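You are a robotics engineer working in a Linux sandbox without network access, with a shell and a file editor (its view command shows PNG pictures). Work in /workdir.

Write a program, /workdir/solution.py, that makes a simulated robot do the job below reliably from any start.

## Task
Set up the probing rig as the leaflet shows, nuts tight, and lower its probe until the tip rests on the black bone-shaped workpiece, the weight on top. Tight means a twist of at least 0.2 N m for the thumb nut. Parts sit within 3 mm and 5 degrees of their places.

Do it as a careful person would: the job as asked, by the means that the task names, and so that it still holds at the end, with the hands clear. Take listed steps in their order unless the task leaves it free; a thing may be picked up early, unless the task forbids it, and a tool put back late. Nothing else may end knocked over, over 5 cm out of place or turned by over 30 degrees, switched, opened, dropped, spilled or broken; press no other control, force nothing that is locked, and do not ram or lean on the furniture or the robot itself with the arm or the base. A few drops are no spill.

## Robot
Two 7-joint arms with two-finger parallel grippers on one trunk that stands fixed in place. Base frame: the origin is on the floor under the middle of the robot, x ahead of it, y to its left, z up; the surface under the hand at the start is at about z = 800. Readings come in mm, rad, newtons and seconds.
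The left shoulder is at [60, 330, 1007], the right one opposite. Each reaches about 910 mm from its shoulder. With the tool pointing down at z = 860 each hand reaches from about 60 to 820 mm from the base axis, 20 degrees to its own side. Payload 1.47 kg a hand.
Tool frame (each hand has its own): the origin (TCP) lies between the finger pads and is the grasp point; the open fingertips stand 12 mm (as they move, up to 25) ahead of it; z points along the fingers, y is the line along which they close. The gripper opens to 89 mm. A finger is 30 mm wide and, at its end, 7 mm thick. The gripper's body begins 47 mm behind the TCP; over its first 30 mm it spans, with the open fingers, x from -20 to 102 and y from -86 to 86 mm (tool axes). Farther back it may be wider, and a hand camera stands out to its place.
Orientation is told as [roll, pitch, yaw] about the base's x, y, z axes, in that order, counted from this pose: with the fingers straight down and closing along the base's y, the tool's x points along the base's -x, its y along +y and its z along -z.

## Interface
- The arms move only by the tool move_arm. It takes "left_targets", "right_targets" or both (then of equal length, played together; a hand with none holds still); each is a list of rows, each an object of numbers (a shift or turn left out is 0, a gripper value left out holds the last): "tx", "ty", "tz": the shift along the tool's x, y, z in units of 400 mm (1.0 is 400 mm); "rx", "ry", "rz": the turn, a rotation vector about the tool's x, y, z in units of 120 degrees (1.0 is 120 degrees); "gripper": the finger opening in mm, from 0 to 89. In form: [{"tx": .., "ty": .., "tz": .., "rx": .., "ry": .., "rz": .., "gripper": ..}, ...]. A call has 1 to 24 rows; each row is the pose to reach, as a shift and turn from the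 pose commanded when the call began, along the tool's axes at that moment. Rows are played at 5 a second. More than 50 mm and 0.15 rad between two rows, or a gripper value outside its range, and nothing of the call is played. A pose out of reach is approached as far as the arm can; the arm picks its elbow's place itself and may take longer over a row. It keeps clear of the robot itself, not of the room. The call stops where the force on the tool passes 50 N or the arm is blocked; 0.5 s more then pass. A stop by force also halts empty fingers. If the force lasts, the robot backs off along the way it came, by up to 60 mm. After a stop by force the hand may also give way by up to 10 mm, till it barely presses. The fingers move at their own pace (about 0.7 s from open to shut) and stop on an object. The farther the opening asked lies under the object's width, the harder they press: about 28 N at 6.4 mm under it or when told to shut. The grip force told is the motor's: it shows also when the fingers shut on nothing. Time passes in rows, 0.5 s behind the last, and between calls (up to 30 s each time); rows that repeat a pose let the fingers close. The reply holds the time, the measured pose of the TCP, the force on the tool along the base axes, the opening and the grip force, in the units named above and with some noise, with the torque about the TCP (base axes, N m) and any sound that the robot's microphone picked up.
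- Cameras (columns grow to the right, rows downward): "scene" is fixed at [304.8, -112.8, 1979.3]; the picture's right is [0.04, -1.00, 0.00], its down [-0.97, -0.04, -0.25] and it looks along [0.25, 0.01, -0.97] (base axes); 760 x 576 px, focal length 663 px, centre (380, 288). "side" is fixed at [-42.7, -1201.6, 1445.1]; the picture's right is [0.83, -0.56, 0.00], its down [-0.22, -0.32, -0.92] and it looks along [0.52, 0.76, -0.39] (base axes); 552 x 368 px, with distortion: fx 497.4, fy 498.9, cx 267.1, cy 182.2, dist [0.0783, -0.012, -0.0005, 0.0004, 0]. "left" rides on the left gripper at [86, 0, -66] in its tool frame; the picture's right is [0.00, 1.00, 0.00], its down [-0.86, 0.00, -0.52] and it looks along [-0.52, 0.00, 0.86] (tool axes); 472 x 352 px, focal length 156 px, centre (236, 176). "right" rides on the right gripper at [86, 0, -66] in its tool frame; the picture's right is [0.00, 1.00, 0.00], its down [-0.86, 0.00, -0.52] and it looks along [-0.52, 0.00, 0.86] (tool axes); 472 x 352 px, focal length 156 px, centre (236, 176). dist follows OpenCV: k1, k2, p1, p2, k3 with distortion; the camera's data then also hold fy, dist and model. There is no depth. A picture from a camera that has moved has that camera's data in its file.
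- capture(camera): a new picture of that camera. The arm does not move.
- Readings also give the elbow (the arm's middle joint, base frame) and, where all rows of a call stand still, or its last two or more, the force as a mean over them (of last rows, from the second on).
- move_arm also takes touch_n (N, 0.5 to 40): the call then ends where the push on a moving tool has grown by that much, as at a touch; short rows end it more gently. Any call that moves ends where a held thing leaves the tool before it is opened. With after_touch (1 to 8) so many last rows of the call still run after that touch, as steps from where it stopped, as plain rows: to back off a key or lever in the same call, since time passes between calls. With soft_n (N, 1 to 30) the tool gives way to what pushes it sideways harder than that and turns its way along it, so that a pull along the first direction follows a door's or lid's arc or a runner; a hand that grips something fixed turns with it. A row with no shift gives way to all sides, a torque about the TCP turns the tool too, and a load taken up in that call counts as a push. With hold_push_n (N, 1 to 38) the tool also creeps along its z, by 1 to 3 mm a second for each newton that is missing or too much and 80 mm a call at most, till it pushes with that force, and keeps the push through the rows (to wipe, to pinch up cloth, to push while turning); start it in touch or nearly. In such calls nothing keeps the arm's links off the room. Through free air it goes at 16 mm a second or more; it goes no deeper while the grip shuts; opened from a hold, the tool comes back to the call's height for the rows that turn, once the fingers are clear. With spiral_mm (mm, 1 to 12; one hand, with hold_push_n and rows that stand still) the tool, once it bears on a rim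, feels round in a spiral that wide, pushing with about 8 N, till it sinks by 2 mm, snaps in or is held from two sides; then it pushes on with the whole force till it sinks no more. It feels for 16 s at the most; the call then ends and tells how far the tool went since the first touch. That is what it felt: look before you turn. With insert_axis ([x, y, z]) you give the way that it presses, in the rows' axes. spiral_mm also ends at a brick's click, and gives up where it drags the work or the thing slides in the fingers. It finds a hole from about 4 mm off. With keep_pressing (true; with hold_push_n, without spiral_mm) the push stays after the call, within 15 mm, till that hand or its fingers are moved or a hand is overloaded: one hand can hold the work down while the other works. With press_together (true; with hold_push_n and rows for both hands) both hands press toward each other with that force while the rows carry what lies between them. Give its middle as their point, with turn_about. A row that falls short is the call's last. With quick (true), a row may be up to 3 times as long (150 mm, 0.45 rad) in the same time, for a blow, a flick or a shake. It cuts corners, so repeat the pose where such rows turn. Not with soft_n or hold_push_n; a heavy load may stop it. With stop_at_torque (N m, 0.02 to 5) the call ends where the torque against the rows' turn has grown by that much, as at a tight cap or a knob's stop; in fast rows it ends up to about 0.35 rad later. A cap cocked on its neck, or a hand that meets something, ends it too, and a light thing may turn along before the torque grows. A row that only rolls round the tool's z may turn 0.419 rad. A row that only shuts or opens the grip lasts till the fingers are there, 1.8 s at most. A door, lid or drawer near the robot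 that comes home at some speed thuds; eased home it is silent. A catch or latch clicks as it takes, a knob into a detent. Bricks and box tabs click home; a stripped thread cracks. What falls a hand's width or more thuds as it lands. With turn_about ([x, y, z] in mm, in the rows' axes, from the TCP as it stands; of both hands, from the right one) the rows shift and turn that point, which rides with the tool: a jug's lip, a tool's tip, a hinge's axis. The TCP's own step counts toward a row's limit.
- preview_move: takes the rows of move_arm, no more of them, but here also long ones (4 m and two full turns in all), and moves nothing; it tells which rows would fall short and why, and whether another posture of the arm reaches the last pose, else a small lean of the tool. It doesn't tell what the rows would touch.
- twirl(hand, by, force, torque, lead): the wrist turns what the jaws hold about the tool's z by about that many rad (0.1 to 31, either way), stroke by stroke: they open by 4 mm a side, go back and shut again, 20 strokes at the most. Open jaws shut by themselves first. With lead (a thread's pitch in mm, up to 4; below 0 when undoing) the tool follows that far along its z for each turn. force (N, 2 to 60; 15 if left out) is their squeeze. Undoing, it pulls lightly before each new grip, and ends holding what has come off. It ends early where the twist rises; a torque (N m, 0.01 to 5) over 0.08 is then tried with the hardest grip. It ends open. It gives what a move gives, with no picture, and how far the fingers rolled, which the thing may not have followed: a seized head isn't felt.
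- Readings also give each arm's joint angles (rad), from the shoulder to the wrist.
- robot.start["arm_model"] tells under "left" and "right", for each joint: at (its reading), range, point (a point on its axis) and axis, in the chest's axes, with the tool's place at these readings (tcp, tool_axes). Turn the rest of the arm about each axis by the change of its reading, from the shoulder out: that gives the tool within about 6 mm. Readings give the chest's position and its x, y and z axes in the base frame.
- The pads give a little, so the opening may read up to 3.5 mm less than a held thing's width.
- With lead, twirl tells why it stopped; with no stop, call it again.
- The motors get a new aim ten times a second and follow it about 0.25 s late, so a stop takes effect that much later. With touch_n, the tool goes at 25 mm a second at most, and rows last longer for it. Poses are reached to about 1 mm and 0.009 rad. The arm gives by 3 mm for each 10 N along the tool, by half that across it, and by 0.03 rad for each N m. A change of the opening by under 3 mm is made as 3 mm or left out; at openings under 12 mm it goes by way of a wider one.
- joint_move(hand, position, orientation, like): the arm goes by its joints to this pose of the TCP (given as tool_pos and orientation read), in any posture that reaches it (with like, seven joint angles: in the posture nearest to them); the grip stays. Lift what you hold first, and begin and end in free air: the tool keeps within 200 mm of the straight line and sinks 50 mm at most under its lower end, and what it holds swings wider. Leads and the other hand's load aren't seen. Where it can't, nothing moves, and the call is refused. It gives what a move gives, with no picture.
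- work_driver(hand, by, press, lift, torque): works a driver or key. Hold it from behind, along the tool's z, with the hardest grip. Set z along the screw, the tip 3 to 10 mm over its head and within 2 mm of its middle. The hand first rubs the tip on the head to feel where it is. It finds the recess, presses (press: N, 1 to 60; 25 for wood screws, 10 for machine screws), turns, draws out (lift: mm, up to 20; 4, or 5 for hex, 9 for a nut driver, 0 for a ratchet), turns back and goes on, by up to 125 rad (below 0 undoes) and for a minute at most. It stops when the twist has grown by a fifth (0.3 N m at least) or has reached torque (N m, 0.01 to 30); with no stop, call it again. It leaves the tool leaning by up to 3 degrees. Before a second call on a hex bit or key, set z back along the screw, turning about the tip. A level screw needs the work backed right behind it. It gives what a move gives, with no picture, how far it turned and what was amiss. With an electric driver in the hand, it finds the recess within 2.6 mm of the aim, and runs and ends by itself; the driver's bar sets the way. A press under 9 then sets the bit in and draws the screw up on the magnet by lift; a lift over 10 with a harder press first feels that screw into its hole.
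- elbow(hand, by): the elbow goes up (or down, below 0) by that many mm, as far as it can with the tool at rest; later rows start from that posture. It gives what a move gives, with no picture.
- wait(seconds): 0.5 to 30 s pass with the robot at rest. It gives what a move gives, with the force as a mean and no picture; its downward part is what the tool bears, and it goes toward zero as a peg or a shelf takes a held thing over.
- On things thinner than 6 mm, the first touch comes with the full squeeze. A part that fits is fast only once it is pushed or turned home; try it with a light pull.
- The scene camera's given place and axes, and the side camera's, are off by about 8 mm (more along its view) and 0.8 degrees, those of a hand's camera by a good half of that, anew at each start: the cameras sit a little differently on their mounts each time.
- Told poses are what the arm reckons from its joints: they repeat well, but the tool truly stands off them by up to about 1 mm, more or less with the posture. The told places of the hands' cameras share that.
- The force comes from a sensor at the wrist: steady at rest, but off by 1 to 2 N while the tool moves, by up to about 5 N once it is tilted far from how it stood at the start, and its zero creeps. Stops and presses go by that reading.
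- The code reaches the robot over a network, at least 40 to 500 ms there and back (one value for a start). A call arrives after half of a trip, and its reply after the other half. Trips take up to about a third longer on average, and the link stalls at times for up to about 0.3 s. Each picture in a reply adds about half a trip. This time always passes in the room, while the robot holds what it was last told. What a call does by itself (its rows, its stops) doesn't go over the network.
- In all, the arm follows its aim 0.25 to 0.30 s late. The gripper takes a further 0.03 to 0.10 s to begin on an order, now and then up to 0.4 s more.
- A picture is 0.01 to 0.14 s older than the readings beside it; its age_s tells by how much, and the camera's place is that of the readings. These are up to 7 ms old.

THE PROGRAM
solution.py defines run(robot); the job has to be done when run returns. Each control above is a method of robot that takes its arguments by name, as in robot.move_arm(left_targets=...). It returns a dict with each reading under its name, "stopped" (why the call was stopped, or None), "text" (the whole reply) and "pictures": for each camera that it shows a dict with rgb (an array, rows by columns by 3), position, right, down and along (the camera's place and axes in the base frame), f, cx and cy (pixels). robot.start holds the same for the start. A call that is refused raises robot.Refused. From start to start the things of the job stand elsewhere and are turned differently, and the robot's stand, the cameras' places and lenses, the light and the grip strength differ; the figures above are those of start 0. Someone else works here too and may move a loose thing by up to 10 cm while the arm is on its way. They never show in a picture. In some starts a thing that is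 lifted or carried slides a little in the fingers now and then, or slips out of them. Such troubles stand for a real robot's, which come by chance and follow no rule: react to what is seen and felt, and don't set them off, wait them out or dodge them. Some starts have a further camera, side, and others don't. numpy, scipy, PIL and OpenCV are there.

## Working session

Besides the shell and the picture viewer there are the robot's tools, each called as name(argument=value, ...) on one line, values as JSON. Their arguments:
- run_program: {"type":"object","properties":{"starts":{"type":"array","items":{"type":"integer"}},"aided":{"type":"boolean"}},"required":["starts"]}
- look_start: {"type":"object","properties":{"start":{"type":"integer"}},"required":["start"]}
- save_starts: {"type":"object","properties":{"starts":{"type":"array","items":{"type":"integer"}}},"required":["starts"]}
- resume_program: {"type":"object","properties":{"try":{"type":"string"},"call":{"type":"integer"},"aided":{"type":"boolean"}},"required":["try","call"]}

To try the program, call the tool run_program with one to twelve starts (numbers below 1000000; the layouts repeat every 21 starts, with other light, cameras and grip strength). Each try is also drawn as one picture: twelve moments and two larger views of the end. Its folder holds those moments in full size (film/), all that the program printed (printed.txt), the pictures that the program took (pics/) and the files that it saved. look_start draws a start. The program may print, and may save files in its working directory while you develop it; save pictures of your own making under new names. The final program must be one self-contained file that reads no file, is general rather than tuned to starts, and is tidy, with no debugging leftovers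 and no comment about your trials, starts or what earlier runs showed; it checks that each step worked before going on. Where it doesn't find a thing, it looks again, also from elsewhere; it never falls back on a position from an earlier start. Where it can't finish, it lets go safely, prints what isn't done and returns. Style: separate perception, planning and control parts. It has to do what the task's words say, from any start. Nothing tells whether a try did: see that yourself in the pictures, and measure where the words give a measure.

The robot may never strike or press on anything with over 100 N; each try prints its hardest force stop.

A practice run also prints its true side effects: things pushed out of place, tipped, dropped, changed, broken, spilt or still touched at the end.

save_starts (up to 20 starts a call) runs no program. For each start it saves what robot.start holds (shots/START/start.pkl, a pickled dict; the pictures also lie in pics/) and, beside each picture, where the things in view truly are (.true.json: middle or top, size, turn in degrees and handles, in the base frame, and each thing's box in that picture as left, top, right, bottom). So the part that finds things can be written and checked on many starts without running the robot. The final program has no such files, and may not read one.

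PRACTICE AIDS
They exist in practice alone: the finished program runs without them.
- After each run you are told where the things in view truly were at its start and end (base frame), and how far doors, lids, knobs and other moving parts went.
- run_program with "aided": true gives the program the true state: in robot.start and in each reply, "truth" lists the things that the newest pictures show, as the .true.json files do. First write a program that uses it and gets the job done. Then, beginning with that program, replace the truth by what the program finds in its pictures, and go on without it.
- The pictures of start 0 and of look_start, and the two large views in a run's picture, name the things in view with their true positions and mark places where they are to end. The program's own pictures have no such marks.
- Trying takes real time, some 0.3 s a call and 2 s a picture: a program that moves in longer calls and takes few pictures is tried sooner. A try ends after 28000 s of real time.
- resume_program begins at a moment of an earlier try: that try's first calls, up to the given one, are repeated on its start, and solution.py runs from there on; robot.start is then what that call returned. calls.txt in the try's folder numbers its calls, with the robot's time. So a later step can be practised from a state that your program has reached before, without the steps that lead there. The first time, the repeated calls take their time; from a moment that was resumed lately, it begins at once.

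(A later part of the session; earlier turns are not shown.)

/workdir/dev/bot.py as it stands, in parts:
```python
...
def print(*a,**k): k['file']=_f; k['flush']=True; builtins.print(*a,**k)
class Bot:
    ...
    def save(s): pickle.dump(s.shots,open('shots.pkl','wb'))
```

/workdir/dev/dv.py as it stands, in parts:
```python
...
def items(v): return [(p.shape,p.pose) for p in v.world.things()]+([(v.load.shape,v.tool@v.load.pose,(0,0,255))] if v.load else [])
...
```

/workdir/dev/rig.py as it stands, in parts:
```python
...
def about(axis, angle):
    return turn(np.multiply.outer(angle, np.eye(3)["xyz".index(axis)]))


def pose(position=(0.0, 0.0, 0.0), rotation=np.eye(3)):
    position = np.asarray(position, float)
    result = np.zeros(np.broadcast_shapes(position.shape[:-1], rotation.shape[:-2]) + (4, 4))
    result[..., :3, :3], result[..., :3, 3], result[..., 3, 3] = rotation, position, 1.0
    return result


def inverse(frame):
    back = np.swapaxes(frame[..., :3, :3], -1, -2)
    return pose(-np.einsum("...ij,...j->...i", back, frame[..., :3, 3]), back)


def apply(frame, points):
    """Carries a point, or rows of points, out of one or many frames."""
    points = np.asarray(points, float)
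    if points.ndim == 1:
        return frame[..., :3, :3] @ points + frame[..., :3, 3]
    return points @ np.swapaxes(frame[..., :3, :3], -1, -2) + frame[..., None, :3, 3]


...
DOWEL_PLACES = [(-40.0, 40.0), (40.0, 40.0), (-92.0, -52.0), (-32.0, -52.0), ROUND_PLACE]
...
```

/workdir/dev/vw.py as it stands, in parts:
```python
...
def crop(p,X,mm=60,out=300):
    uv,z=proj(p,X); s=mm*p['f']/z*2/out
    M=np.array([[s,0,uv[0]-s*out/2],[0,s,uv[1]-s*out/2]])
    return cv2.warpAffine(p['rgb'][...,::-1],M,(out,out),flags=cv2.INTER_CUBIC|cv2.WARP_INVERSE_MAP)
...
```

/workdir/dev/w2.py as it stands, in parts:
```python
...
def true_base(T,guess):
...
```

View /workdir/runs/048_start230/film.png

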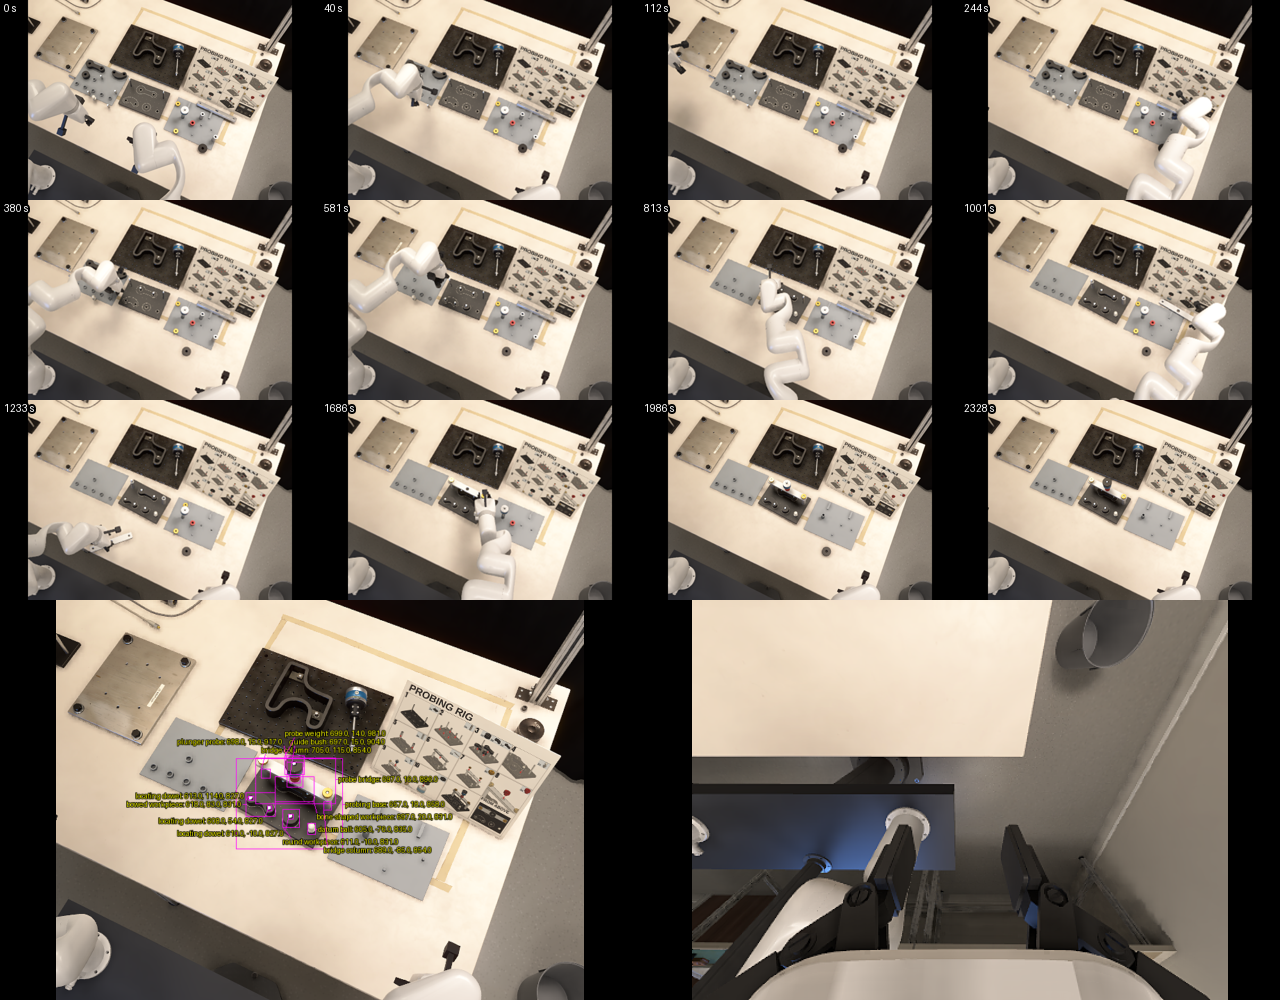

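```bash
cd /workdir && ls runs/048_start230 && cat dev/g9.py && cat dev/g8.py && cat src/f_job.py
```

```text
calls.txt
film
film.png
pics
printed.txt
solution.py
from fv import *
from w2 import true_base
END={178:((578,-23),180,[(670,28),(610,28),(618,-63),(538,-63),(547,22)],(547,22),(480,22),[(678,-63),(478,-62)],(576,-63)),
179:((459,12),-21,[(511,35),(411,-26),(436,63),(355,-4),(473,-42)],(473,-43),(534,-65),[(567,14),(380,85)],(473,48)),
180:((501,10),-169,[(580,79),(469,-37),(548,-21),(461,48),(522,67)],(461,48),(396,35),[(411,-48),(607,-9)],(506,-30)),
181:((577,23),2,[(616,64),(611,-22),(536,61),(548,-31),(488,-33)],(612,-22),(677,-19),[(676,66),(476,60)],(577,63)),
182:((646,57),-98,[(680,12),(607,155),(599,95),(597,31),(691,91)],(598,31),(589,-34),[(699,151),(673,-47)],(684,51)),
183:((562,5),-175,[(526,-39),(527,47),(606,-32),(590,59),(650,64)],(527,46),(461,42),[(665,-28),(466,-43)],(563,-37)),
184:((652,-31),-86,[(610,-66),(689,12),(598,-3),(594,57),(695,-67)],(610,-66),(614,-132),[(700,-127),(685,73)],(689,-28)),
185:((571,6),-83,[(606,51),(531,-31),(516,31),(508,91),(616,-29)],(531,-32),(539,-97),[(599,111),(623,-88)],(610,13)),
186:((535,-26),-92,[(488,-56),(486,68),(576,13),(484,8),(573,-67)],(488,-56),(486,-122),[(579,73),(571,-127)],(572,-27)),
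187:((512,68),100,[(551,107),(579,-14),(479,22),(466,101),(569,45)],(552,107),(540,172),[(489,-37),(456,161)],(473,60)),
188:((657,17),-95,[(699,54),(613,113),(608,54),(693,-26),(609,-11)],(610,-10),(604,-76),[(705,114),(688,-86)],(694,13))}
def truth(b,yaw,dw,rd_,ball,cols,wt):
    T=[dict(name='probing base',centre=b),dict(name='round workpiece',centre=rd_),dict(name='datum ball',centre=ball)]+[dict(name='locating dowel',centre=c) for c in dw]+[dict(name='bridge column',centre=c) for c in cols]
    return true_base(T,pose([*b,818],about('z',np.radians(yaw)))),np.array([*wt,981.])
def cases():
    for k,e in END.items():
        run=f'038_start{k}'; R=Run(run); R.seat,nx,s=pickle.load(open(f'sv/{run}.pkl','rb')); w=mkworld(s); B,W=truth(*e)
        w.loose=[]; w.base=B.copy()
        for st in STEPS: w.mounted[st]=pose(st.place)
        V=[R.view(n,84.) for n,c in R.P[-3:]]
        yield k,w,V,B,W
if __name__=='__main__':
    out=[]
    for k,w,V,B,W in cases():
        w.follow_base(V); w.follow_base(V); w.follow_swaying(V)
        t=(W-apply(B,[0,40,0.]))[:2]; e=w.offset(STEPS[16])[:2]; out.append(e-t)
        print(k,'true',t.round(1),np.linalg.norm(t).round(1),'est',e.round(1),np.linalg.norm(e).round(1),'err',(e-t).round(1),'az',[int(np.degrees(np.arctan2(*(W-v.eye)[1::-1]))) for v in V],'d',[int(np.linalg.norm(W-v.eye)) for v in V],'h',[int((v.eye-W)[2]) for v in V])
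    print(np.mean(out,0),np.std(out,0))
from fv import *
R=Run(sys.argv[1]); ims=[]
for n in map(int,sys.argv[2:]):
    c=[c for k,c in R.P if k==n][0]
    im=cv2.resize(cv2.imread(f'{R.d}/pics/{n:03d}_{c}.png'),(472,352)); cv2.putText(im,str(n),(5,20),0,.7,(0,255,0),2); ims.append(im)
sheet(ims,3,'a.png')
# ======================================================================================================================
# The job
# ======================================================================================================================

# Vantages are (turn from straight ahead, distance, lean); sights and areas are told for the bench's left side.
BASE_VANTAGES = [(0.0, 260.0, 0.3), (-2.2, 190.0, 0.0), (-1.2, 190.0, 0.5), (0.0, 190.0, 0.0), (1.2, 190.0, 0.5),
                 (2.2, 190.0, 0.0)]
WIDE_VANTAGES = [(-2.0, 190.0, 0.1), (-0.8, 190.0, 0.4), (0.0, 220.0, 0.0), (0.8, 190.0, 0.4), (2.0, 190.0, 0.1)]
CLOSE_VANTAGES = [(-1.3, 135.0, 0.25), (0.0, 135.0, 0.1), (1.3, 135.0, 0.25)]
SIDE_VANTAGES = [(-1.0, 160.0, 1.2), (0.0, 160.0, 1.2), (1.0, 160.0, 1.2)]
GAUGING_VANTAGES = [(-1.3, 160.0, 1.2), (-0.5, 160.0, 1.2), (0.5, 160.0, 1.2), (1.3, 160.0, 1.2)]
SWEEP_VANTAGES = [(1.0, 0.1), (-1.0, 0.1), (0.3, 0.45), (-1.8, 0.3)]
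TRAY_SIGHTS = [(-110, 190), (-10, 190), (85, 190), (85, 330), (-10, 330), (-110, 330),
               (-110, 470), (-10, 470), (85, 470)]
OUTER_SIGHTS = [(40, 560), (-130, 580), (-270, 500), (-270, 340), (-270, 180), (-270, 30),
                (-130, 30), (10, 30), (140, 60)]
TRAY_AREA, WHOLE_AREA = ((-200.0, 150.0), (60.0, 600.0)), ((-402.0, 200.0), (-40.0, 692.0))
MOST_SETBACKS, MOST_ACTIONS, MOST_DRAGS = 15, 70, 3

# How far the bare probe may lean and the weight may stand off its place, by the number of times that they were righted.
LEAN_LIMITS = ([0, 3, 6], np.radians([3.0, 3.6, 4.5]))
OFFSET_LIMITS = ([0, 9, 16, 22, 26], [2.1, 2.3, 2.6, 3.0, 7.0])
LADEN_LEAN, FALLEN_LEAN = np.radians(7.5), np.radians(11.0)


class Job:
    """Carries out the leaflet's steps, one hand at a time."""

    def __init__(self, robot):
        self.robot = robot
        self.troubles = (Setback, robot.Refused)
        self.hands = [Hand(robot, "left"), Hand(robot, "right")]
        self.hand = self.hands[0]
        self.world = self.planner = self.move = self.stance = self.base_home = self.first_scene = None
        self.tightened, self.first_things, self.allowance = [], [], np.zeros(3)
        self.drags = self.truings = self.stirrings = self.sweeps = 0

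    def take_turn(self, hand):
        """Gets the other hand out of the way."""
        for other in self.hands:
            if other is not hand:
                other.park(self.world.terrain())
        self.hand = hand
        return hand

    def by_turn(self):
        """Both hands, the one that is at work first."""
        return sorted(self.hands, key=lambda hand: hand is not self.hand)

    # Looking

    def take_bearings(self):
        """Finds the bench, the base, the true seats of the hands' cameras, the trays and the parts."""
        for overview in self.overviews():
            try:
                self.world = World(overview)
                for side, hand in enumerate(self.hands):
                    self.survey_side(side, self.find_base(self.take_turn(hand)))
            except self.troubles as trouble:
                print(f"Looking again: {trouble}")
                continue
            self.world.unexplored, self.first_things = [], self.world.snapshot()
            self.planner = Planner(self.world, [hand.arm for hand in self.hands])
            self.base_home = self.world.base[:3, 3]
            return
        raise Setback("the bench and the base were not made out")

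    def overviews(self):
        """Views of the whole bench: from the scene camera, then from each hand held high."""
        unknown = Terrain(TABLE_LEVEL + 170.0, [])
        self.first_scene = self.overview(unknown)
        yield self.first_scene
        for looker in (*self.hands, None):
            yield self.overview(unknown, looker)

    def overview(self, terrain, looker=None):
        for hand in self.by_turn():
            hand.park(terrain)
        if looker:
            looker.look_from(terrain, np.array([560.0, 0.0, TABLE_LEVEL]), [(0.0, 430.0, 0.3)])
        camera = looker.name if looker else "scene"
        picture = self.robot.capture(camera=camera)["pictures"][camera]
        return View(picture, told_camera(picture))

    def find_base(self, hand):
        """Looks at the base from all round, which also shows how the hand's camera sits."""
        world = self.world
        hand.seat = np.eye(4)
        views = hand.look_from(world.terrain(), world.base[:3, 3], BASE_VANTAGES)
        if len(views) < 3:
            raise Setback("the base is out of reach")
        first = find_print(views[0], world.base, 35.0, np.radians([-3.0, 0.0, 3.0, 177.0, 180.0, 183.0]))
        guess = pose([*first.pose[:2, 3], world.base[2, 3]], about("z", heading(first.pose)))
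        fits = [first] + [find_print(view, guess, 25.0, np.zeros(1)) for view in views[1:]]
        sightings = [(view, found) for view, found in zip(views, fits) if found.support > 0.3]
        if len(sightings) < 3:
            raise Setback("the base's pattern was not made out")
        world.base, hand.seat = calibrate(sightings, guess)
        for view in views:
            view.correct(hand.seat)
        return views

    def look_over(self, side, sights):
        hand, terrain, views = self.take_turn(self.hands[side]), self.world.terrain(), []
        for k, (x, y) in enumerate(sights):
            target = apply(self.world.bench, [x, (1 - 2 * side) * y, 10.0])
            turned, lean = SWEEP_VANTAGES[self.sweeps % len(SWEEP_VANTAGES)]
            views += hand.look_from(terrain, target, [(turned if k % 2 else -turned, 180.0, lean)])
        return views

    def survey_side(self, side, views):
        """Finds one tray and the parts that belong on it, looking further afield for any that are not near it."""
        world = self.world
        views = views + self.look_over(side, TRAY_SIGHTS)
        world.trays[side] = find_plate(TRAY, views, world.bench @ pose([*TRAY_PLACES[side], 0.0]), 70.0, 0.15).pose
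        if side == 0:
            world.bench = find_plate(BOARD, views, world.bench, 45.0, 0.05).pose
        else:
            world.missed.append(world.probe_in_tube())
        for sights, area in (([], TRAY_AREA), (OUTER_SIGHTS, WHOLE_AREA)):
            if any(world.lacking(shape) for shape in TRAY_PARTS[side]):
                views += self.look_over(side, sights)
                for shape in TRAY_PARTS[side]:
                    world.search(shape, views, world.table_points(side, area))
        world.clear_missed(STEPS[0], views)

    def look_round(self, spot, vantages):
        """Views of a spot by the nearer hand, and by the other if those are too few."""
        views = []
        for hand in sorted(self.hands, key=lambda hand: apart(hand.arm.shoulder, spot) - 60.0 * (hand is self.hand)):
            if len(views) < 3:
                views += self.take_turn(hand).look_from(self.world.terrain(), spot, vantages)
        if not views:
            raise Setback("a place cannot be looked at")
        return views

    def gauge_lean(self, views):
        """Finds how the swaying parts stand; if all then seems done, both hands take a second look from all round."""
        world = self.world
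        world.follow_swaying(views)
        if not self.due():
            spot = apply(world.base, GUIDE_CENTRE)
            for hand in self.by_turn():
                views = views + self.take_turn(hand).look_from(world.terrain(), spot, GAUGING_VANTAGES)
            world.follow_base(views)
            world.follow_swaying(views)

    def examine(self, step, part):
        """Finds a doubtful part anew in close views."""
        part.examined = True
        views = self.look_round(part.centre, CLOSE_VANTAGES)
        self.world.miss(part)
        self.world.review(step, views, part.centre, 35.0)
        if not any(apart(other.centre, part.centre) < 45.0 for other in self.world.at_hand(part.shape)):
            self.world.decoys.append(part)

    def seek(self, step):
        """Looks for a step's part wherever the scene camera shows something new, and then all over the table."""
        world = self.world
        with world.unsure_of(step):
            self.hand.rise(world.terrain())
            scene = self.overview(world.terrain())
        spots = [spot for spot in changed_places(self.first_scene, scene, self.first_things + world.snapshot())
                 if world.on_table(spot, -30.0)
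                 and min(apart(spot, hand.arm.shoulder) for hand in self.hands) < FARTHEST_REACH]
        for spot in spots[:4]:
            if not world.at_hand(step.shape):
                with contextlib.suppress(Setback):
                    self.recover(step, spot)
        if step not in world.mounted and not world.at_hand(step.shape):
            self.sweep(step)

    def sweep(self, step):
        """Searches the whole table for a step's part, at last also taking faint signs and parts that lie on others."""
        world = self.world
        self.sweeps += 1
        with world.unsure_of(step):
            self.hand.rise(world.terrain())
            sides = [self.look_over(side, TRAY_SIGHTS + OUTER_SIGHTS) for side in range(2)]
        for (least, on_top), (side, views) in itertools.product(
                [(World.SURE, False), (World.LIKELY, False), (World.LIKELY, True), (0.26, False)], enumerate(sides)):
            if not world.at_hand(step.shape):
                world.search(step.shape, views, world.table_points(side, WHOLE_AREA), least, on_top)
        world.clear_missed(step, sides[0] + sides[1])
        if not world.at_hand(step.shape):
            world.decoys = [decoy for decoy in world.decoys if decoy.shape is not step.shape]
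            raise Setback(f"the {step.shape.name} was not found", world.goal(step)[:3, 3])

    # Handling

    def draw_base_near(self, step):
        """Drags the base a little way by a stud whose nut could not be turned where it stands; tells whether it did."""
        world = self.world
        if self.drags >= MOST_DRAGS or not any(mate in STUDS for mate in step.mates):
            return False
        if (way := self.planner.drawing_near(LONGEST_DRAG - apart(world.base[:3, 3], self.base_home))) is None:
            return False
        self.drags += 1
        number, stance, pull = way
        hand = self.take_turn(self.hands[number])
        hand.grip(WIDE_OPEN)
        over = hand.lift_to_clear(stance.tool, world.base[2, 3] + STUD_HEIGHT)
        hand.hover(world.terrain(), stance, over)
        hand.glide(raised(stance.tool, over))
        hand.glide(stance.tool)
        hand.drag(pull)
        world.base = shifted(world.base, (hand.tool[:3, 3] - stance.tool[:3, 3]) * [1.0, 1.0, 0.0])
        hand.glide(raised(hand.aim, over))
        self.recover(step, world.base[:3, 3])
        return True

    def nudge(self, step, part):
        """Draws a part that cannot be grasped where it lies towards more room, and looks where it has got to."""
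        world = self.world
        number, self.stance, shift = self.planner.nudging(part)
        hand, tool = self.take_turn(self.hands[number]), self.stance.tool
        hand.grip(0.0)
        hand.hover(world.terrain(), self.stance, 30.0)
        hand.glide(raised(tool, 12.0))
        met = hand.nudge(tool, shift)
        moved = (hand.tool[:3, 3] - tool[:3, 3]) * [1.0, 1.0, 0.0]
        part.pose = shifted(part.pose, moved)
        world.miss(part, decoy=not met)
        hand.glide(raised(hand.aim, 20.0), 20.0)
        if not met:
            raise Setback(f"the fingers did not meet the {part.shape.name}", part.centre)
        self.recover(step, part.centre - moved / 2)

    def pick(self, hand, part, move):
        """Takes a part if two looks on the way down show that it is where it was; tells whether it did."""
        world, self.move, self.stance, planned = self.world, move, move.pick, part.centre
        relative, way_out = inverse(part.pose) @ move.pick.tool, part.pose[:3, 2] if part.engaged else UP
        hand.grip(move.width + PICK_GAP)
        over = hand.lift_to_clear(move.pick.tool, part.skin[:, 2].max())
        hand.hover(world.terrain(), move.pick, over + 35.0)
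        views = []
        for _ in range(2):
            views.append(hand.look())
            neighbours = [other for other in world.loose if not other.examined and other is not part]
            for missing in world.gone(neighbours, views) if world.follow_part(part, views) else [part]:
                world.miss(missing)
                raise Setback(f"the {missing.shape.name} is not where it was", missing.centre)
            if apart(part.centre, planned) > 6.0:
                hand.rise(world.terrain())
                return False
            hand.glide(shifted(part.pose @ relative, over * way_out))
        tool = part.pose @ relative
        if hand.feel(tool):
            hand.line(raised(hand.aim, 0.7))
        short = inverse(hand.tool) @ tool
        load = Part(part.shape, shifted(move.hold, short[:3, 3] * [1.0, 0.0, 1.0]), dangling=move.dangling)
        if short[2, 3] > 5.0 or not hand.take(load, move.width):
            world.miss(part, decoy=hand.opening < 3.0)
            raise Setback(f"the fingers did not get hold of the {part.shape.name}", part.centre)
        world.loose.remove(part)
        if part.engaged:
            hand.feel(shifted(hand.aim, part.engaged * way_out), 8.0)
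        hand.rise(world.terrain(), max(20.0, move.source.depth + 8.0))
        return True

    def carry(self, hand, move):
        """Brings the load over its target and checks how it sits in the fingers; gives the views taken on the way."""
        self.stance = move.place
        hand.hover(self.world.terrain(), move.place, move.target.depth + 45.0)
        views = [hand.look()]
        hand.glide(raised(move.place.tool, move.target.depth + 20.0))
        views.append(hand.look())
        hand.load.pose = self.world.follow_load(hand.load, views, move.pick.tool[2, :3])
        return views

    def put_down(self, hand, move):
        world, shape = self.world, hand.load.shape
        if move.dangling:
            self.stance = move.place
            hand.lay_out(world.terrain(), move.place)
        else:
            self.carry(hand, move)
        tool = move.placing(move.target.frame, hand.load.pose)
        hand.glide(raised(tool, move.target.depth + 12.0))
        hand.feel(raised(tool, -8.0), 2.5, 1.5)
        frame = settled(shape, hand.tool @ hand.load.pose, world.ground())
        world.loose.append(Part(shape, frame, examined=move.target.gap < TIPPING_GAP))
        hand.let_go(move.target.gap)
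        hand.rise(world.terrain(), 20.0)

    def mount(self, hand, move, step):
        """Sets the load in its place, and looks whether it stays there."""
        world = self.world
        views = self.carry(hand, move)
        if not world.follow_base(views, hand.load):
            raise Setback("the base is not where it was", world.base[:3, 3])
        world.follow_mates(step, views, hand.load)
        tool = move.placing(world.goal(step), hand.load.pose)
        hand.glide(raised(tool, step.stroke + 12.0))
        if step.sways:
            hand.dab_home(dab_targets(tool, hand.load), step.stroke)
        else:
            hand.slide_home(raised(tool, step.thread), step.stroke - step.thread)
        if step.thread and move.source.grasps.axial[move.grasp]:
            hand.screw(max(0.0, ROLL_RANGE - hand.rolled))
        placed = Part(step.shape, raised(world.goal(step), step.thread))
        world.missed.append(placed)
        hand.let_go()
        views = [hand.look()]
        hand.rise(world.terrain(), 35.0)
        views.append(hand.look())
        if step.sways:
            views += self.look_round(apply(world.base, GUIDE_CENTRE), SIDE_VANTAGES)
        world.follow_base(views)
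        found = world.find_on_place(step, views)
        if found.support < World.PRESENT or not world.in_place(step, found.pose):
            raise Setback(f"the {step.shape.name} is not seen in its place", world.goal(step)[:3, 3])
        world.missed.remove(placed)
        world.mounted[step] = inverse(world.base) @ found.pose
        self.gauge_lean(views)

    def true_up(self, step):
        """Sets the probe upright in its guide, after taking off what lies on it."""
        world = self.world
        for later in [other for other in world.mounted if step in other.mates]:
            frame = world.base @ world.mounted.pop(later)
            world.loose.append(Part(later.shape, frame, examined=True, engaged=later.stroke))
        if in_the_way := world.in_the_way(step):
            self.shift(step, in_the_way[0], self.planner.clearing(in_the_way[0]), False)
            return
        self.truings += 1
        leaning = world.base @ world.mounted[step]
        fallen = tilt(leaning) > FALLEN_LEAN
        with self.hand_round(step, fallen) as correction:
            self.hand.true_up(6.0 + 12.0 * (tilt(leaning) > 0.12), leaning[:3, 2] if fallen else UP, correction)

    def centre(self, step):
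        """Brings the weight nearer to the guide's axis, aiming beside it to allow for how it came to rest before."""
        self.stirrings += 1
        with self.hand_round(step) as correction:
            self.hand.stir(shifted(correction, self.allowance))
        offset = self.world.offset(step)
        excess = np.clip(np.linalg.norm(offset) - 2.0, 0.0, 2.0)
        self.allowance = 0.85 * self.allowance - 0.45 * excess * unit(offset)

    @contextlib.contextmanager
    def hand_round(self, step, slanting=False):
        """Has an open hand round a swaying part, giving the motion that would right it; then looks how it leans.

        The hand stands as for the upright part, which the pads then square, unless it is to be `slanting` with it."""
        world = self.world
        move = self.planner.on_the_spot(step, slanting)
        hand, self.stance = self.take_turn(self.hands[move.arm]), move.place
        hand.grip(move.width + SWAYING_GAP)
        over = hand.lift_to_clear(move.place.tool, world.goal(step)[2, 3] + step.shape.height)
        hand.hover(world.terrain(), move.place, over)
        world.follow_base([hand.look()])
        leaning, upright = world.base @ world.mounted[step], world.upright(step)
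        tool = move.placing(leaning if slanting else upright, move.hold)
        hand.glide(raised(tool, over))
        hand.glide(tool)
        yield righting(step.shape, leaning, upright, np.zeros(3) if slanting else tool[:3, 1])
        hand.glide(raised(hand.aim, over))
        hand.rise(world.terrain())
        views = self.look_round(apply(world.base, GUIDE_CENTRE), SIDE_VANTAGES)
        world.follow_base(views)
        self.gauge_lean(views)

    def tighten(self, step):
        """Screws a nut down to its seat and makes it tight."""
        world = self.world
        move = self.planner.on_the_spot(step)
        hand, self.stance = self.take_turn(self.hands[move.arm]), move.place
        hand.grip(NUT_OPENING)
        hand.hover(world.terrain(), move.place, 45.0)
        if not world.follow_base([hand.look()]):
            raise Setback("the base is not where it was", world.base[:3, 3])
        tool = move.placing(world.goal(step), move.hold)
        hand.glide(raised(tool, 25.0))
        hand.glide(tool)
        hand.run_down(tool[:3, 3], step.thread)
        hand.glide(raised(hand.aim, 30.0))
        hand.grip(0.0)
        top = apply(world.goal(step), NUT.height * UP) - finger_reach(0.0) * tool[:3, 2]
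        twist = 0.0
        for _ in range(3):
            if twist < 1.3 * TIGHT:
                twist = max(twist, hand.wring(top))
        if twist < 1.1 * TIGHT:
            raise Setback(f"the nut bore only {twist:.2f} N m")
        world.mounted[step] = pose(step.place)
        self.tightened.append(step)
        hand.rise(world.terrain(), 20.0)

    # Getting on

    def finished(self, step):
        if not self.world or step not in self.world.mounted:
            return False
        if step.shape is PROBE and not any(step in other.mates for other in self.world.mounted):
            return tilt(self.world.mounted[step]) < np.interp(self.truings, *LEAN_LIMITS)
        if step.shape is PROBE:
            return tilt(self.world.mounted[step]) < LADEN_LEAN
        if step.shape is WEIGHT:
            return np.linalg.norm(self.world.offset(step)) < np.interp(self.stirrings, *OFFSET_LIMITS)
        return not step.thread or step in self.tightened

    def lack(self, step):
        """What an unfinished step still needs, in words."""
        if not self.world or step not in self.world.mounted:
            return f"placing a {step.shape.name}"
        return f"tightening a {step.shape.name}" if step.thread else f"setting the {step.shape.name} upright"

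    def due(self):
        return next((step for step in STEPS if not self.finished(step)), None)

    def shift(self, step, part, move, direct):
        """Takes a part directly to a step's place or to a rest or, where there is no move for it, nudges it."""
        try:
            if move is None:
                self.nudge(step, part)
            elif self.pick(self.take_turn(self.hands[move.arm]), part, move):
                if direct:
                    self.mount(self.hand, move, step)
                else:
                    self.put_down(self.hand, move)
        except Setback as setback:
            at_fault = setback.spot is None or apart(setback.spot, part.centre) < 1.0
            if at_fault and part in self.world.loose and part.support < World.SURE:
                self.world.miss(part, decoy=True)
            raise

    def advance(self, step):
        """Does the next thing that the step needs."""
        world, self.stance = self.world, None
        if step in world.mounted and step.thread:
            self.tighten(step)
        elif step in world.mounted and step.shape is PROBE:
            self.true_up(step)
        elif step in world.mounted:
            self.centre(step)
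        elif world.doubtful():
            self.examine(step, min(world.doubtful(), key=lambda part: apart(part.centre, self.hand.tool[:3, 3])))
        elif not world.at_hand(step.shape):
            self.seek(step)
        elif not self.draw_base_near(step):
            self.shift(step, *self.planner.next_move(step))

    def unload(self):
        """Sets aside what the hand holds or, if that fails, sets it down where it is."""
        hand = self.hand
        try:
            hand.loosen()
            if hand.load:
                depth = -self.world.terrain().headroom(apply(hand.tool, hand.load.skin), 9.0)
                hand.rise(self.world.terrain(), depth + 10.0)
                self.put_down(hand, self.planner.cut_short(self.move))
        except self.troubles:
            if hand.load:
                hand.set_down()

    def recover(self, step, spot):
        """Frees the hand, and finds anew what lies round the spot where something went wrong."""
        world = self.world
        spot = np.r_[spot[:2], world.ground().height(spot) + 15.0]
        self.unload()
        with world.unsure_of(step, spot):
            self.hand.rise(world.terrain())
            views = self.look_round(spot, WIDE_VANTAGES)
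        world.review(step, views, spot, 150.0)

    def do(self, step):
        """Works at a step for as long as it is due, starting afresh after each setback."""
        setbacks, spot = 0, None
        for _ in range(MOST_ACTIONS):
            try:
                if spot is not None:
                    self.recover(step, spot)
                    spot = None
                if step is not self.due():
                    return
                self.advance(step)
            except self.troubles as trouble:
                setbacks += 1
                if setbacks > MOST_SETBACKS:
                    raise
                print(f"Trying again: {trouble}")
                if self.stance:
                    self.planner.shunned.append(self.stance.tool)
                if spot is None:
                    spot = getattr(trouble, "spot", None)
                    spot = self.hand.tool[:3, 3] if spot is None else spot
        raise Setback(f"the {step.shape.name} did not get to its place")

    def retire(self):
        """Lets go of anything that is still held, and takes the hands clear."""
        try:
            self.unload()
            self.hand.rise(self.world.terrain())
            for hand in self.by_turn():
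                hand.park(self.world.terrain())
        except self.troubles as trouble:
            print(f"The hands may not be clear: {trouble}")


def run(robot):
    job = Job(robot)
    try:
        job.take_bearings()
        for _ in range(len(STEPS) + 8):
            if step := job.due():
                job.do(step)
    except job.troubles as trouble:
        print(f"Giving up: {trouble}")
    if job.world:
        job.retire()
    left = [job.lack(step) for step in STEPS if not job.finished(step)]
    print("Not done: " + ", ".join(left) if left else "The rig is set up.")
```

```bash
cd /workdir && cat runs/048_start230/printed.txt | head -40; sed -n 1,80p dev/w2.py | grep -n "def true_base" -A22; grep -n "STEPS" -A32 src/b_shapes.py | sed -n 1,80p; ls runs/048_start230/film; grep -c . runs/048_start230/calls.txt; grep -n -i "stop" runs/048_start230/calls.txt | grep -v "touch" | head
```

```text
Trying again: the dowel is not seen in its place
Trying again: the arm was stopped on its way
Trying again: the weight is not where it was
Trying again: the hand met something on its way
Trying again: the hand met something on its way
Trying again: the hand met something on its way
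Trying again: the hand met something on its way
Trying again: the weight slipped
The rig is set up.
3:def true_base(T,guess):
4-    pts=[]
5-    for t in T:
6-        c=np.array(t['centre'][:2],float); loc=apply(inverse(guess),[*c,818])[:2]
7-        cand={'probing base':[(0,0)],'locating dowel':DOWEL_PLACES,'datum ball':[BALL_PLACE],'round workpiece':[ROUND_PLACE],'bridge column':STUD_PLACES}.get(t['name'])
8-        if cand:
9-            p=min(cand,key=lambda p:np.linalg.norm(loc-p))
10-            if np.linalg.norm(loc-p)<4: pts.append((p,c,1.5 if 'base' in t['name'] else 1 if 'dowel' in t['name'] or 'ball' in t['name'] else .6))
11-    f=lambda x:np.concatenate([(apply(pose([x[0],x[1],818],about('z',x[2])),[*p,0])[:2]-c)*w for p,c,w in pts])
12-    x=least_squares(f,np.r_[guess[:2,3],heading(guess)]).x
13-    return pose([x[0],x[1],818],about('z',x[2]))
14-def events(pattern):
15-    for d in sorted(glob.glob(f'/workdir/runs/{pattern}*')):
16-        run=os.path.basename(d); L=open(d+'/log.txt').read().split('\n'); N=ns(run)
17-        for i,l in enumerate(L):
18-            if 'NOTE woff' in l:
19-                n=int(l[1:].split()[0]); k=N.index(n); V=[lv(run,m) for m in N[k-2:k+1]]
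20-                T={}
21-                for v in [lv(run,N[k-3])]+V:
22-                    for t in v.truth: T[(t['name'],tuple(np.round(np.array(t['centre'])/20)))]=t
23-                T=list(T.values()); w=V[-1].world; B=true_base(T,w.base); TT={t['name']:np.array(t['centre'],float) for t in T}
24-                yield run,n,V,w,B,TT,l
25-if __name__=='__main__':
269:STUDS, STEPS = read_leaflet()
270-TRAY_PARTS = [(BONE, BOW, ROUND, BALL, DOWEL), (PROBE, BRIDGE, WEIGHT, BUSH, NUT, COLUMN)]
271-WORKPIECES = (ROUND, BOW, BONE)
272-PART_SHAPES = (BONE, BOW, PROBE, BRIDGE, ROUND, WEIGHT, BUSH, NUT, COLUMN, BALL, DOWEL)
273-THREAD_PITCH, TIGHT = 1.25, 0.2
274-
275-# The bench's frame has its origin on the table top, midway between the places of the two trays.
276-TABLE_LEVEL, TRAY_HEIGHT = 800.0, 6.0
277-TRAY_PLACES = [(0.0, 300.0), (0.0, -300.0)]
278-TRAY_OUTLINE = rectangle(-105, 105, -140, 140)
279-BOARD_OUTLINE = rectangle(135, 435, -143, 307) @ about("z", -0.0215)[:2, :2] + [7.7, -2.5]
280-TABLE_OUTLINE = rectangle(-380, 450, -625, 760)
281-TRAY = Flat("tray", [TRAY_OUTLINE], TRAY_HEIGHT, coarse_step=14.0)
282-BOARD = Flat("breadboard", [BOARD_OUTLINE], 14.5, coarse_step=14.0)
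283-BENCH = Flat("bench", [TRAY_OUTLINE + place for place in TRAY_PLACES] + [BOARD_OUTLINE], TRAY_HEIGHT,
284-             spots=lattice([160, 200], [-110, 80, 270]), tone=DARK, coarse_step=30.0)
285-PLATE = Flat("steel plate", [rectangle(-20, 312, 483, 775)], 16.0)
286-BENCH_CLUTTER = ([prism(rectangle(200, 435, -143, 210), 15.0, 95.0)]
287-                 + [prism(circle(19.0, (x, 513), 12), 16.0, 34.0) for x in (5, 288)]
288-                 + [prism(rectangle(x, x + 8, -590, -158), 0.0, min(300.0, (x - 142) * 1.9))
289-                    for x in range(150, 330, 8)])
290-SOCKET = Turned("socket", [(0, 8, 10.0, METAL)], bore=6.8)
291-TUBE = Turned("tube", [(0, 42, 9.5, METAL)], bore=6.0)
292-PEG = Turned("peg", [(0, 12, 4.0, METAL)])
293-REST = Flat("rest", [rectangle(-22, 22, -5, 5)], 10.0)
294-TUBE_PLACE = (0.0, 70.0)
295-TRAY_HOLDERS = [[(SOCKET, (-70.0, y)) for y in range(-108, 109, 54)] + [(SOCKET, (-5.0, 30.0))],
296-                [(TUBE, TUBE_PLACE), (PEG, (0.0, -40.0)), (PEG, (0.0, -100.0)), (PEG, (-70.0, -15.0)),
297-                 (REST, (75.0, -65.0)), (REST, (75.0, 65.0))]]
298-
299-CAMERA_PLACE = np.array([86.0, 0.0, -66.0])
300-
301-
00_0s.png
01_40s.png
02_112s.png
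03_244s.png
04_380s.png
05_581s.png
06_813s.png
07_1001s.png
08_1233s.png
09_1686s.png
10_1986s.png
11_2328s.png
1409
```

```bash
cd /workdir/dev && cat > j1.py <<'X'
from fv import *
from w2 import true_base
END={
211:((560,65),-90,[(508,97),(508,157),(600,25),(600,105),(515,33)],(516,32),(515,-33),[(601,-35),(600,165)],(600,65),(600,64),(601,63)),
212:((575,-72),-19,[(626,-47),(471,-91),(591,-125),(550,-21),(528,-111)],(591,-125),(653,-146),[(682,-67),(493,-1)],(587,-34),(587,-35),(588,-36)),
213:((549,13),7,[(505,47),(464,-50),(587,-28),(584,57),(524,-43)],(587,-28),(652,-20),[(643,66),(445,40)],(544,52),(544,52),(545,51)),
214:((483,132),-9,[(528,166),(443,85),(449,178),(508,83),(384,94)],(508,82),(573,73),[(588,157),(390,187)],(489,172),(489,171),(490,170)),
215:((536,73),-90,[(576,32),(485,165),(491,41),(577,113),(484,105)],(491,41),(491,-25),[(575,-27),(577,173)],(576,73),(576,73),(576,73)),
216:((652,-30),-85,[(610,-65),(695,-67),(593,57),(598,-2),(689,13)],(610,-65),(615,-131),[(683,73),(700,-126)],(692,-27),(693,-27),(694,-28)),
217:((583,79),177,[(618,129),(677,126),(541,41),(553,125),(621,37)],(554,125),(487,129),[(681,33),(481,45)],(581,39),(581,39),(582,37)),
218:((459,-83),-157,[(438,-136),(511,-105),(468,-23),(412,-53),(524,0)],(413,-53),(351,-79),[(382,-158),(566,-81)],(474,-119),(475,-119),(475,-119)),
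219:((638,56),-101,[(588,33),(670,9),(593,97),(604,156),(685,88)],(588,33),(575,-32),[(658,-50),(697,146)],(677,48),(677,48),(677,47)),
220:((578,-23),180,[(671,28),(611,28),(618,-64),(538,-63),(547,22)],(547,22),(481,22),[(678,-63),(478,-62)],(578,-63),(578,-63),(577,-64)),
230:((657,18),-94,[(700,55),(694,-25),(613,114),(608,54),(610,-10)],(611,-10),(605,-76),[(705,115),(689,-85)],(697,15),(698,15),(699,14)),
}
def rep(END):
  for k,(b,yaw,dw,rd_,ball,cols,bush,pr,wt) in END.items():
    T=[dict(name='probing base',centre=b),dict(name='round workpiece',centre=rd_),dict(name='datum ball',centre=ball)]+[dict(name='locating dowel',centre=c) for c in dw]+[dict(name='bridge column',centre=c) for c in cols]
    B=true_base(T,pose([*b,818],about('z',np.radians(yaw))))
    g=apply(B,[0,40,0.])[:2]
    print(k,'bush %.1f probe %.1f weight %.1f'%tuple(np.linalg.norm(np.array(p)-g) for p in (bush,pr,wt)), 'dowels',max(min(np.linalg.norm(apply(inverse(B),[*c,818])[:2]-p) for p in DOWEL_PLACES) for c in dw).round(1))
if __name__=='__main__': rep(END)
X
python3 j1.py
cd /workdir && python3 - <<'X'
from PIL import Image
ks=[211,212,213,214,215,216,217,218,219,220,230]
W=Image.new('RGB',(4*420,3*320))
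for i,k in enumerate(ks):
    im=Image.open(f'runs/048_start{k}/film.png')
    import glob
    f=sorted(glob.glob(f'runs/048_start{k}/pics/*_left.png')+glob.glob(f'runs/048_start{k}/pics/*_right.png'),key=lambda s:int(s.split('/')[-1].split('_')[0]))[-2]
    W.paste(Image.open(f).crop((96,40,376,253)).resize((420,320),Image.LANCZOS),((i%4)*420,(i//4)*320))
W.save('pics/a.png')
X
```

```text
211 bush 0.1 probe 1.0 weight 2.2 dowels 0.1
212 bush 1.0 probe 1.4 weight 1.9 dowels 0.4
213 bush 0.5 probe 0.5 weight 1.6 dowels 0.6
214 bush 0.5 probe 0.7 weight 2.1 dowels 0.6
215 bush 0.5 probe 0.5 weight 0.5 dowels 0.7
216 bush 0.2 probe 1.0 weight 2.4 dowels 0.6
217 bush 0.2 probe 0.2 weight 2.2 dowels 0.6
218 bush 1.0 probe 1.2 weight 1.2 dowels 1.0
219 bush 0.5 probe 0.5 weight 1.4 dowels 0.4
220 bush 0.3 probe 0.3 weight 1.3 dowels 0.5
230 bush 0.2 probe 0.8 weight 2.1 dowels 0.3
```

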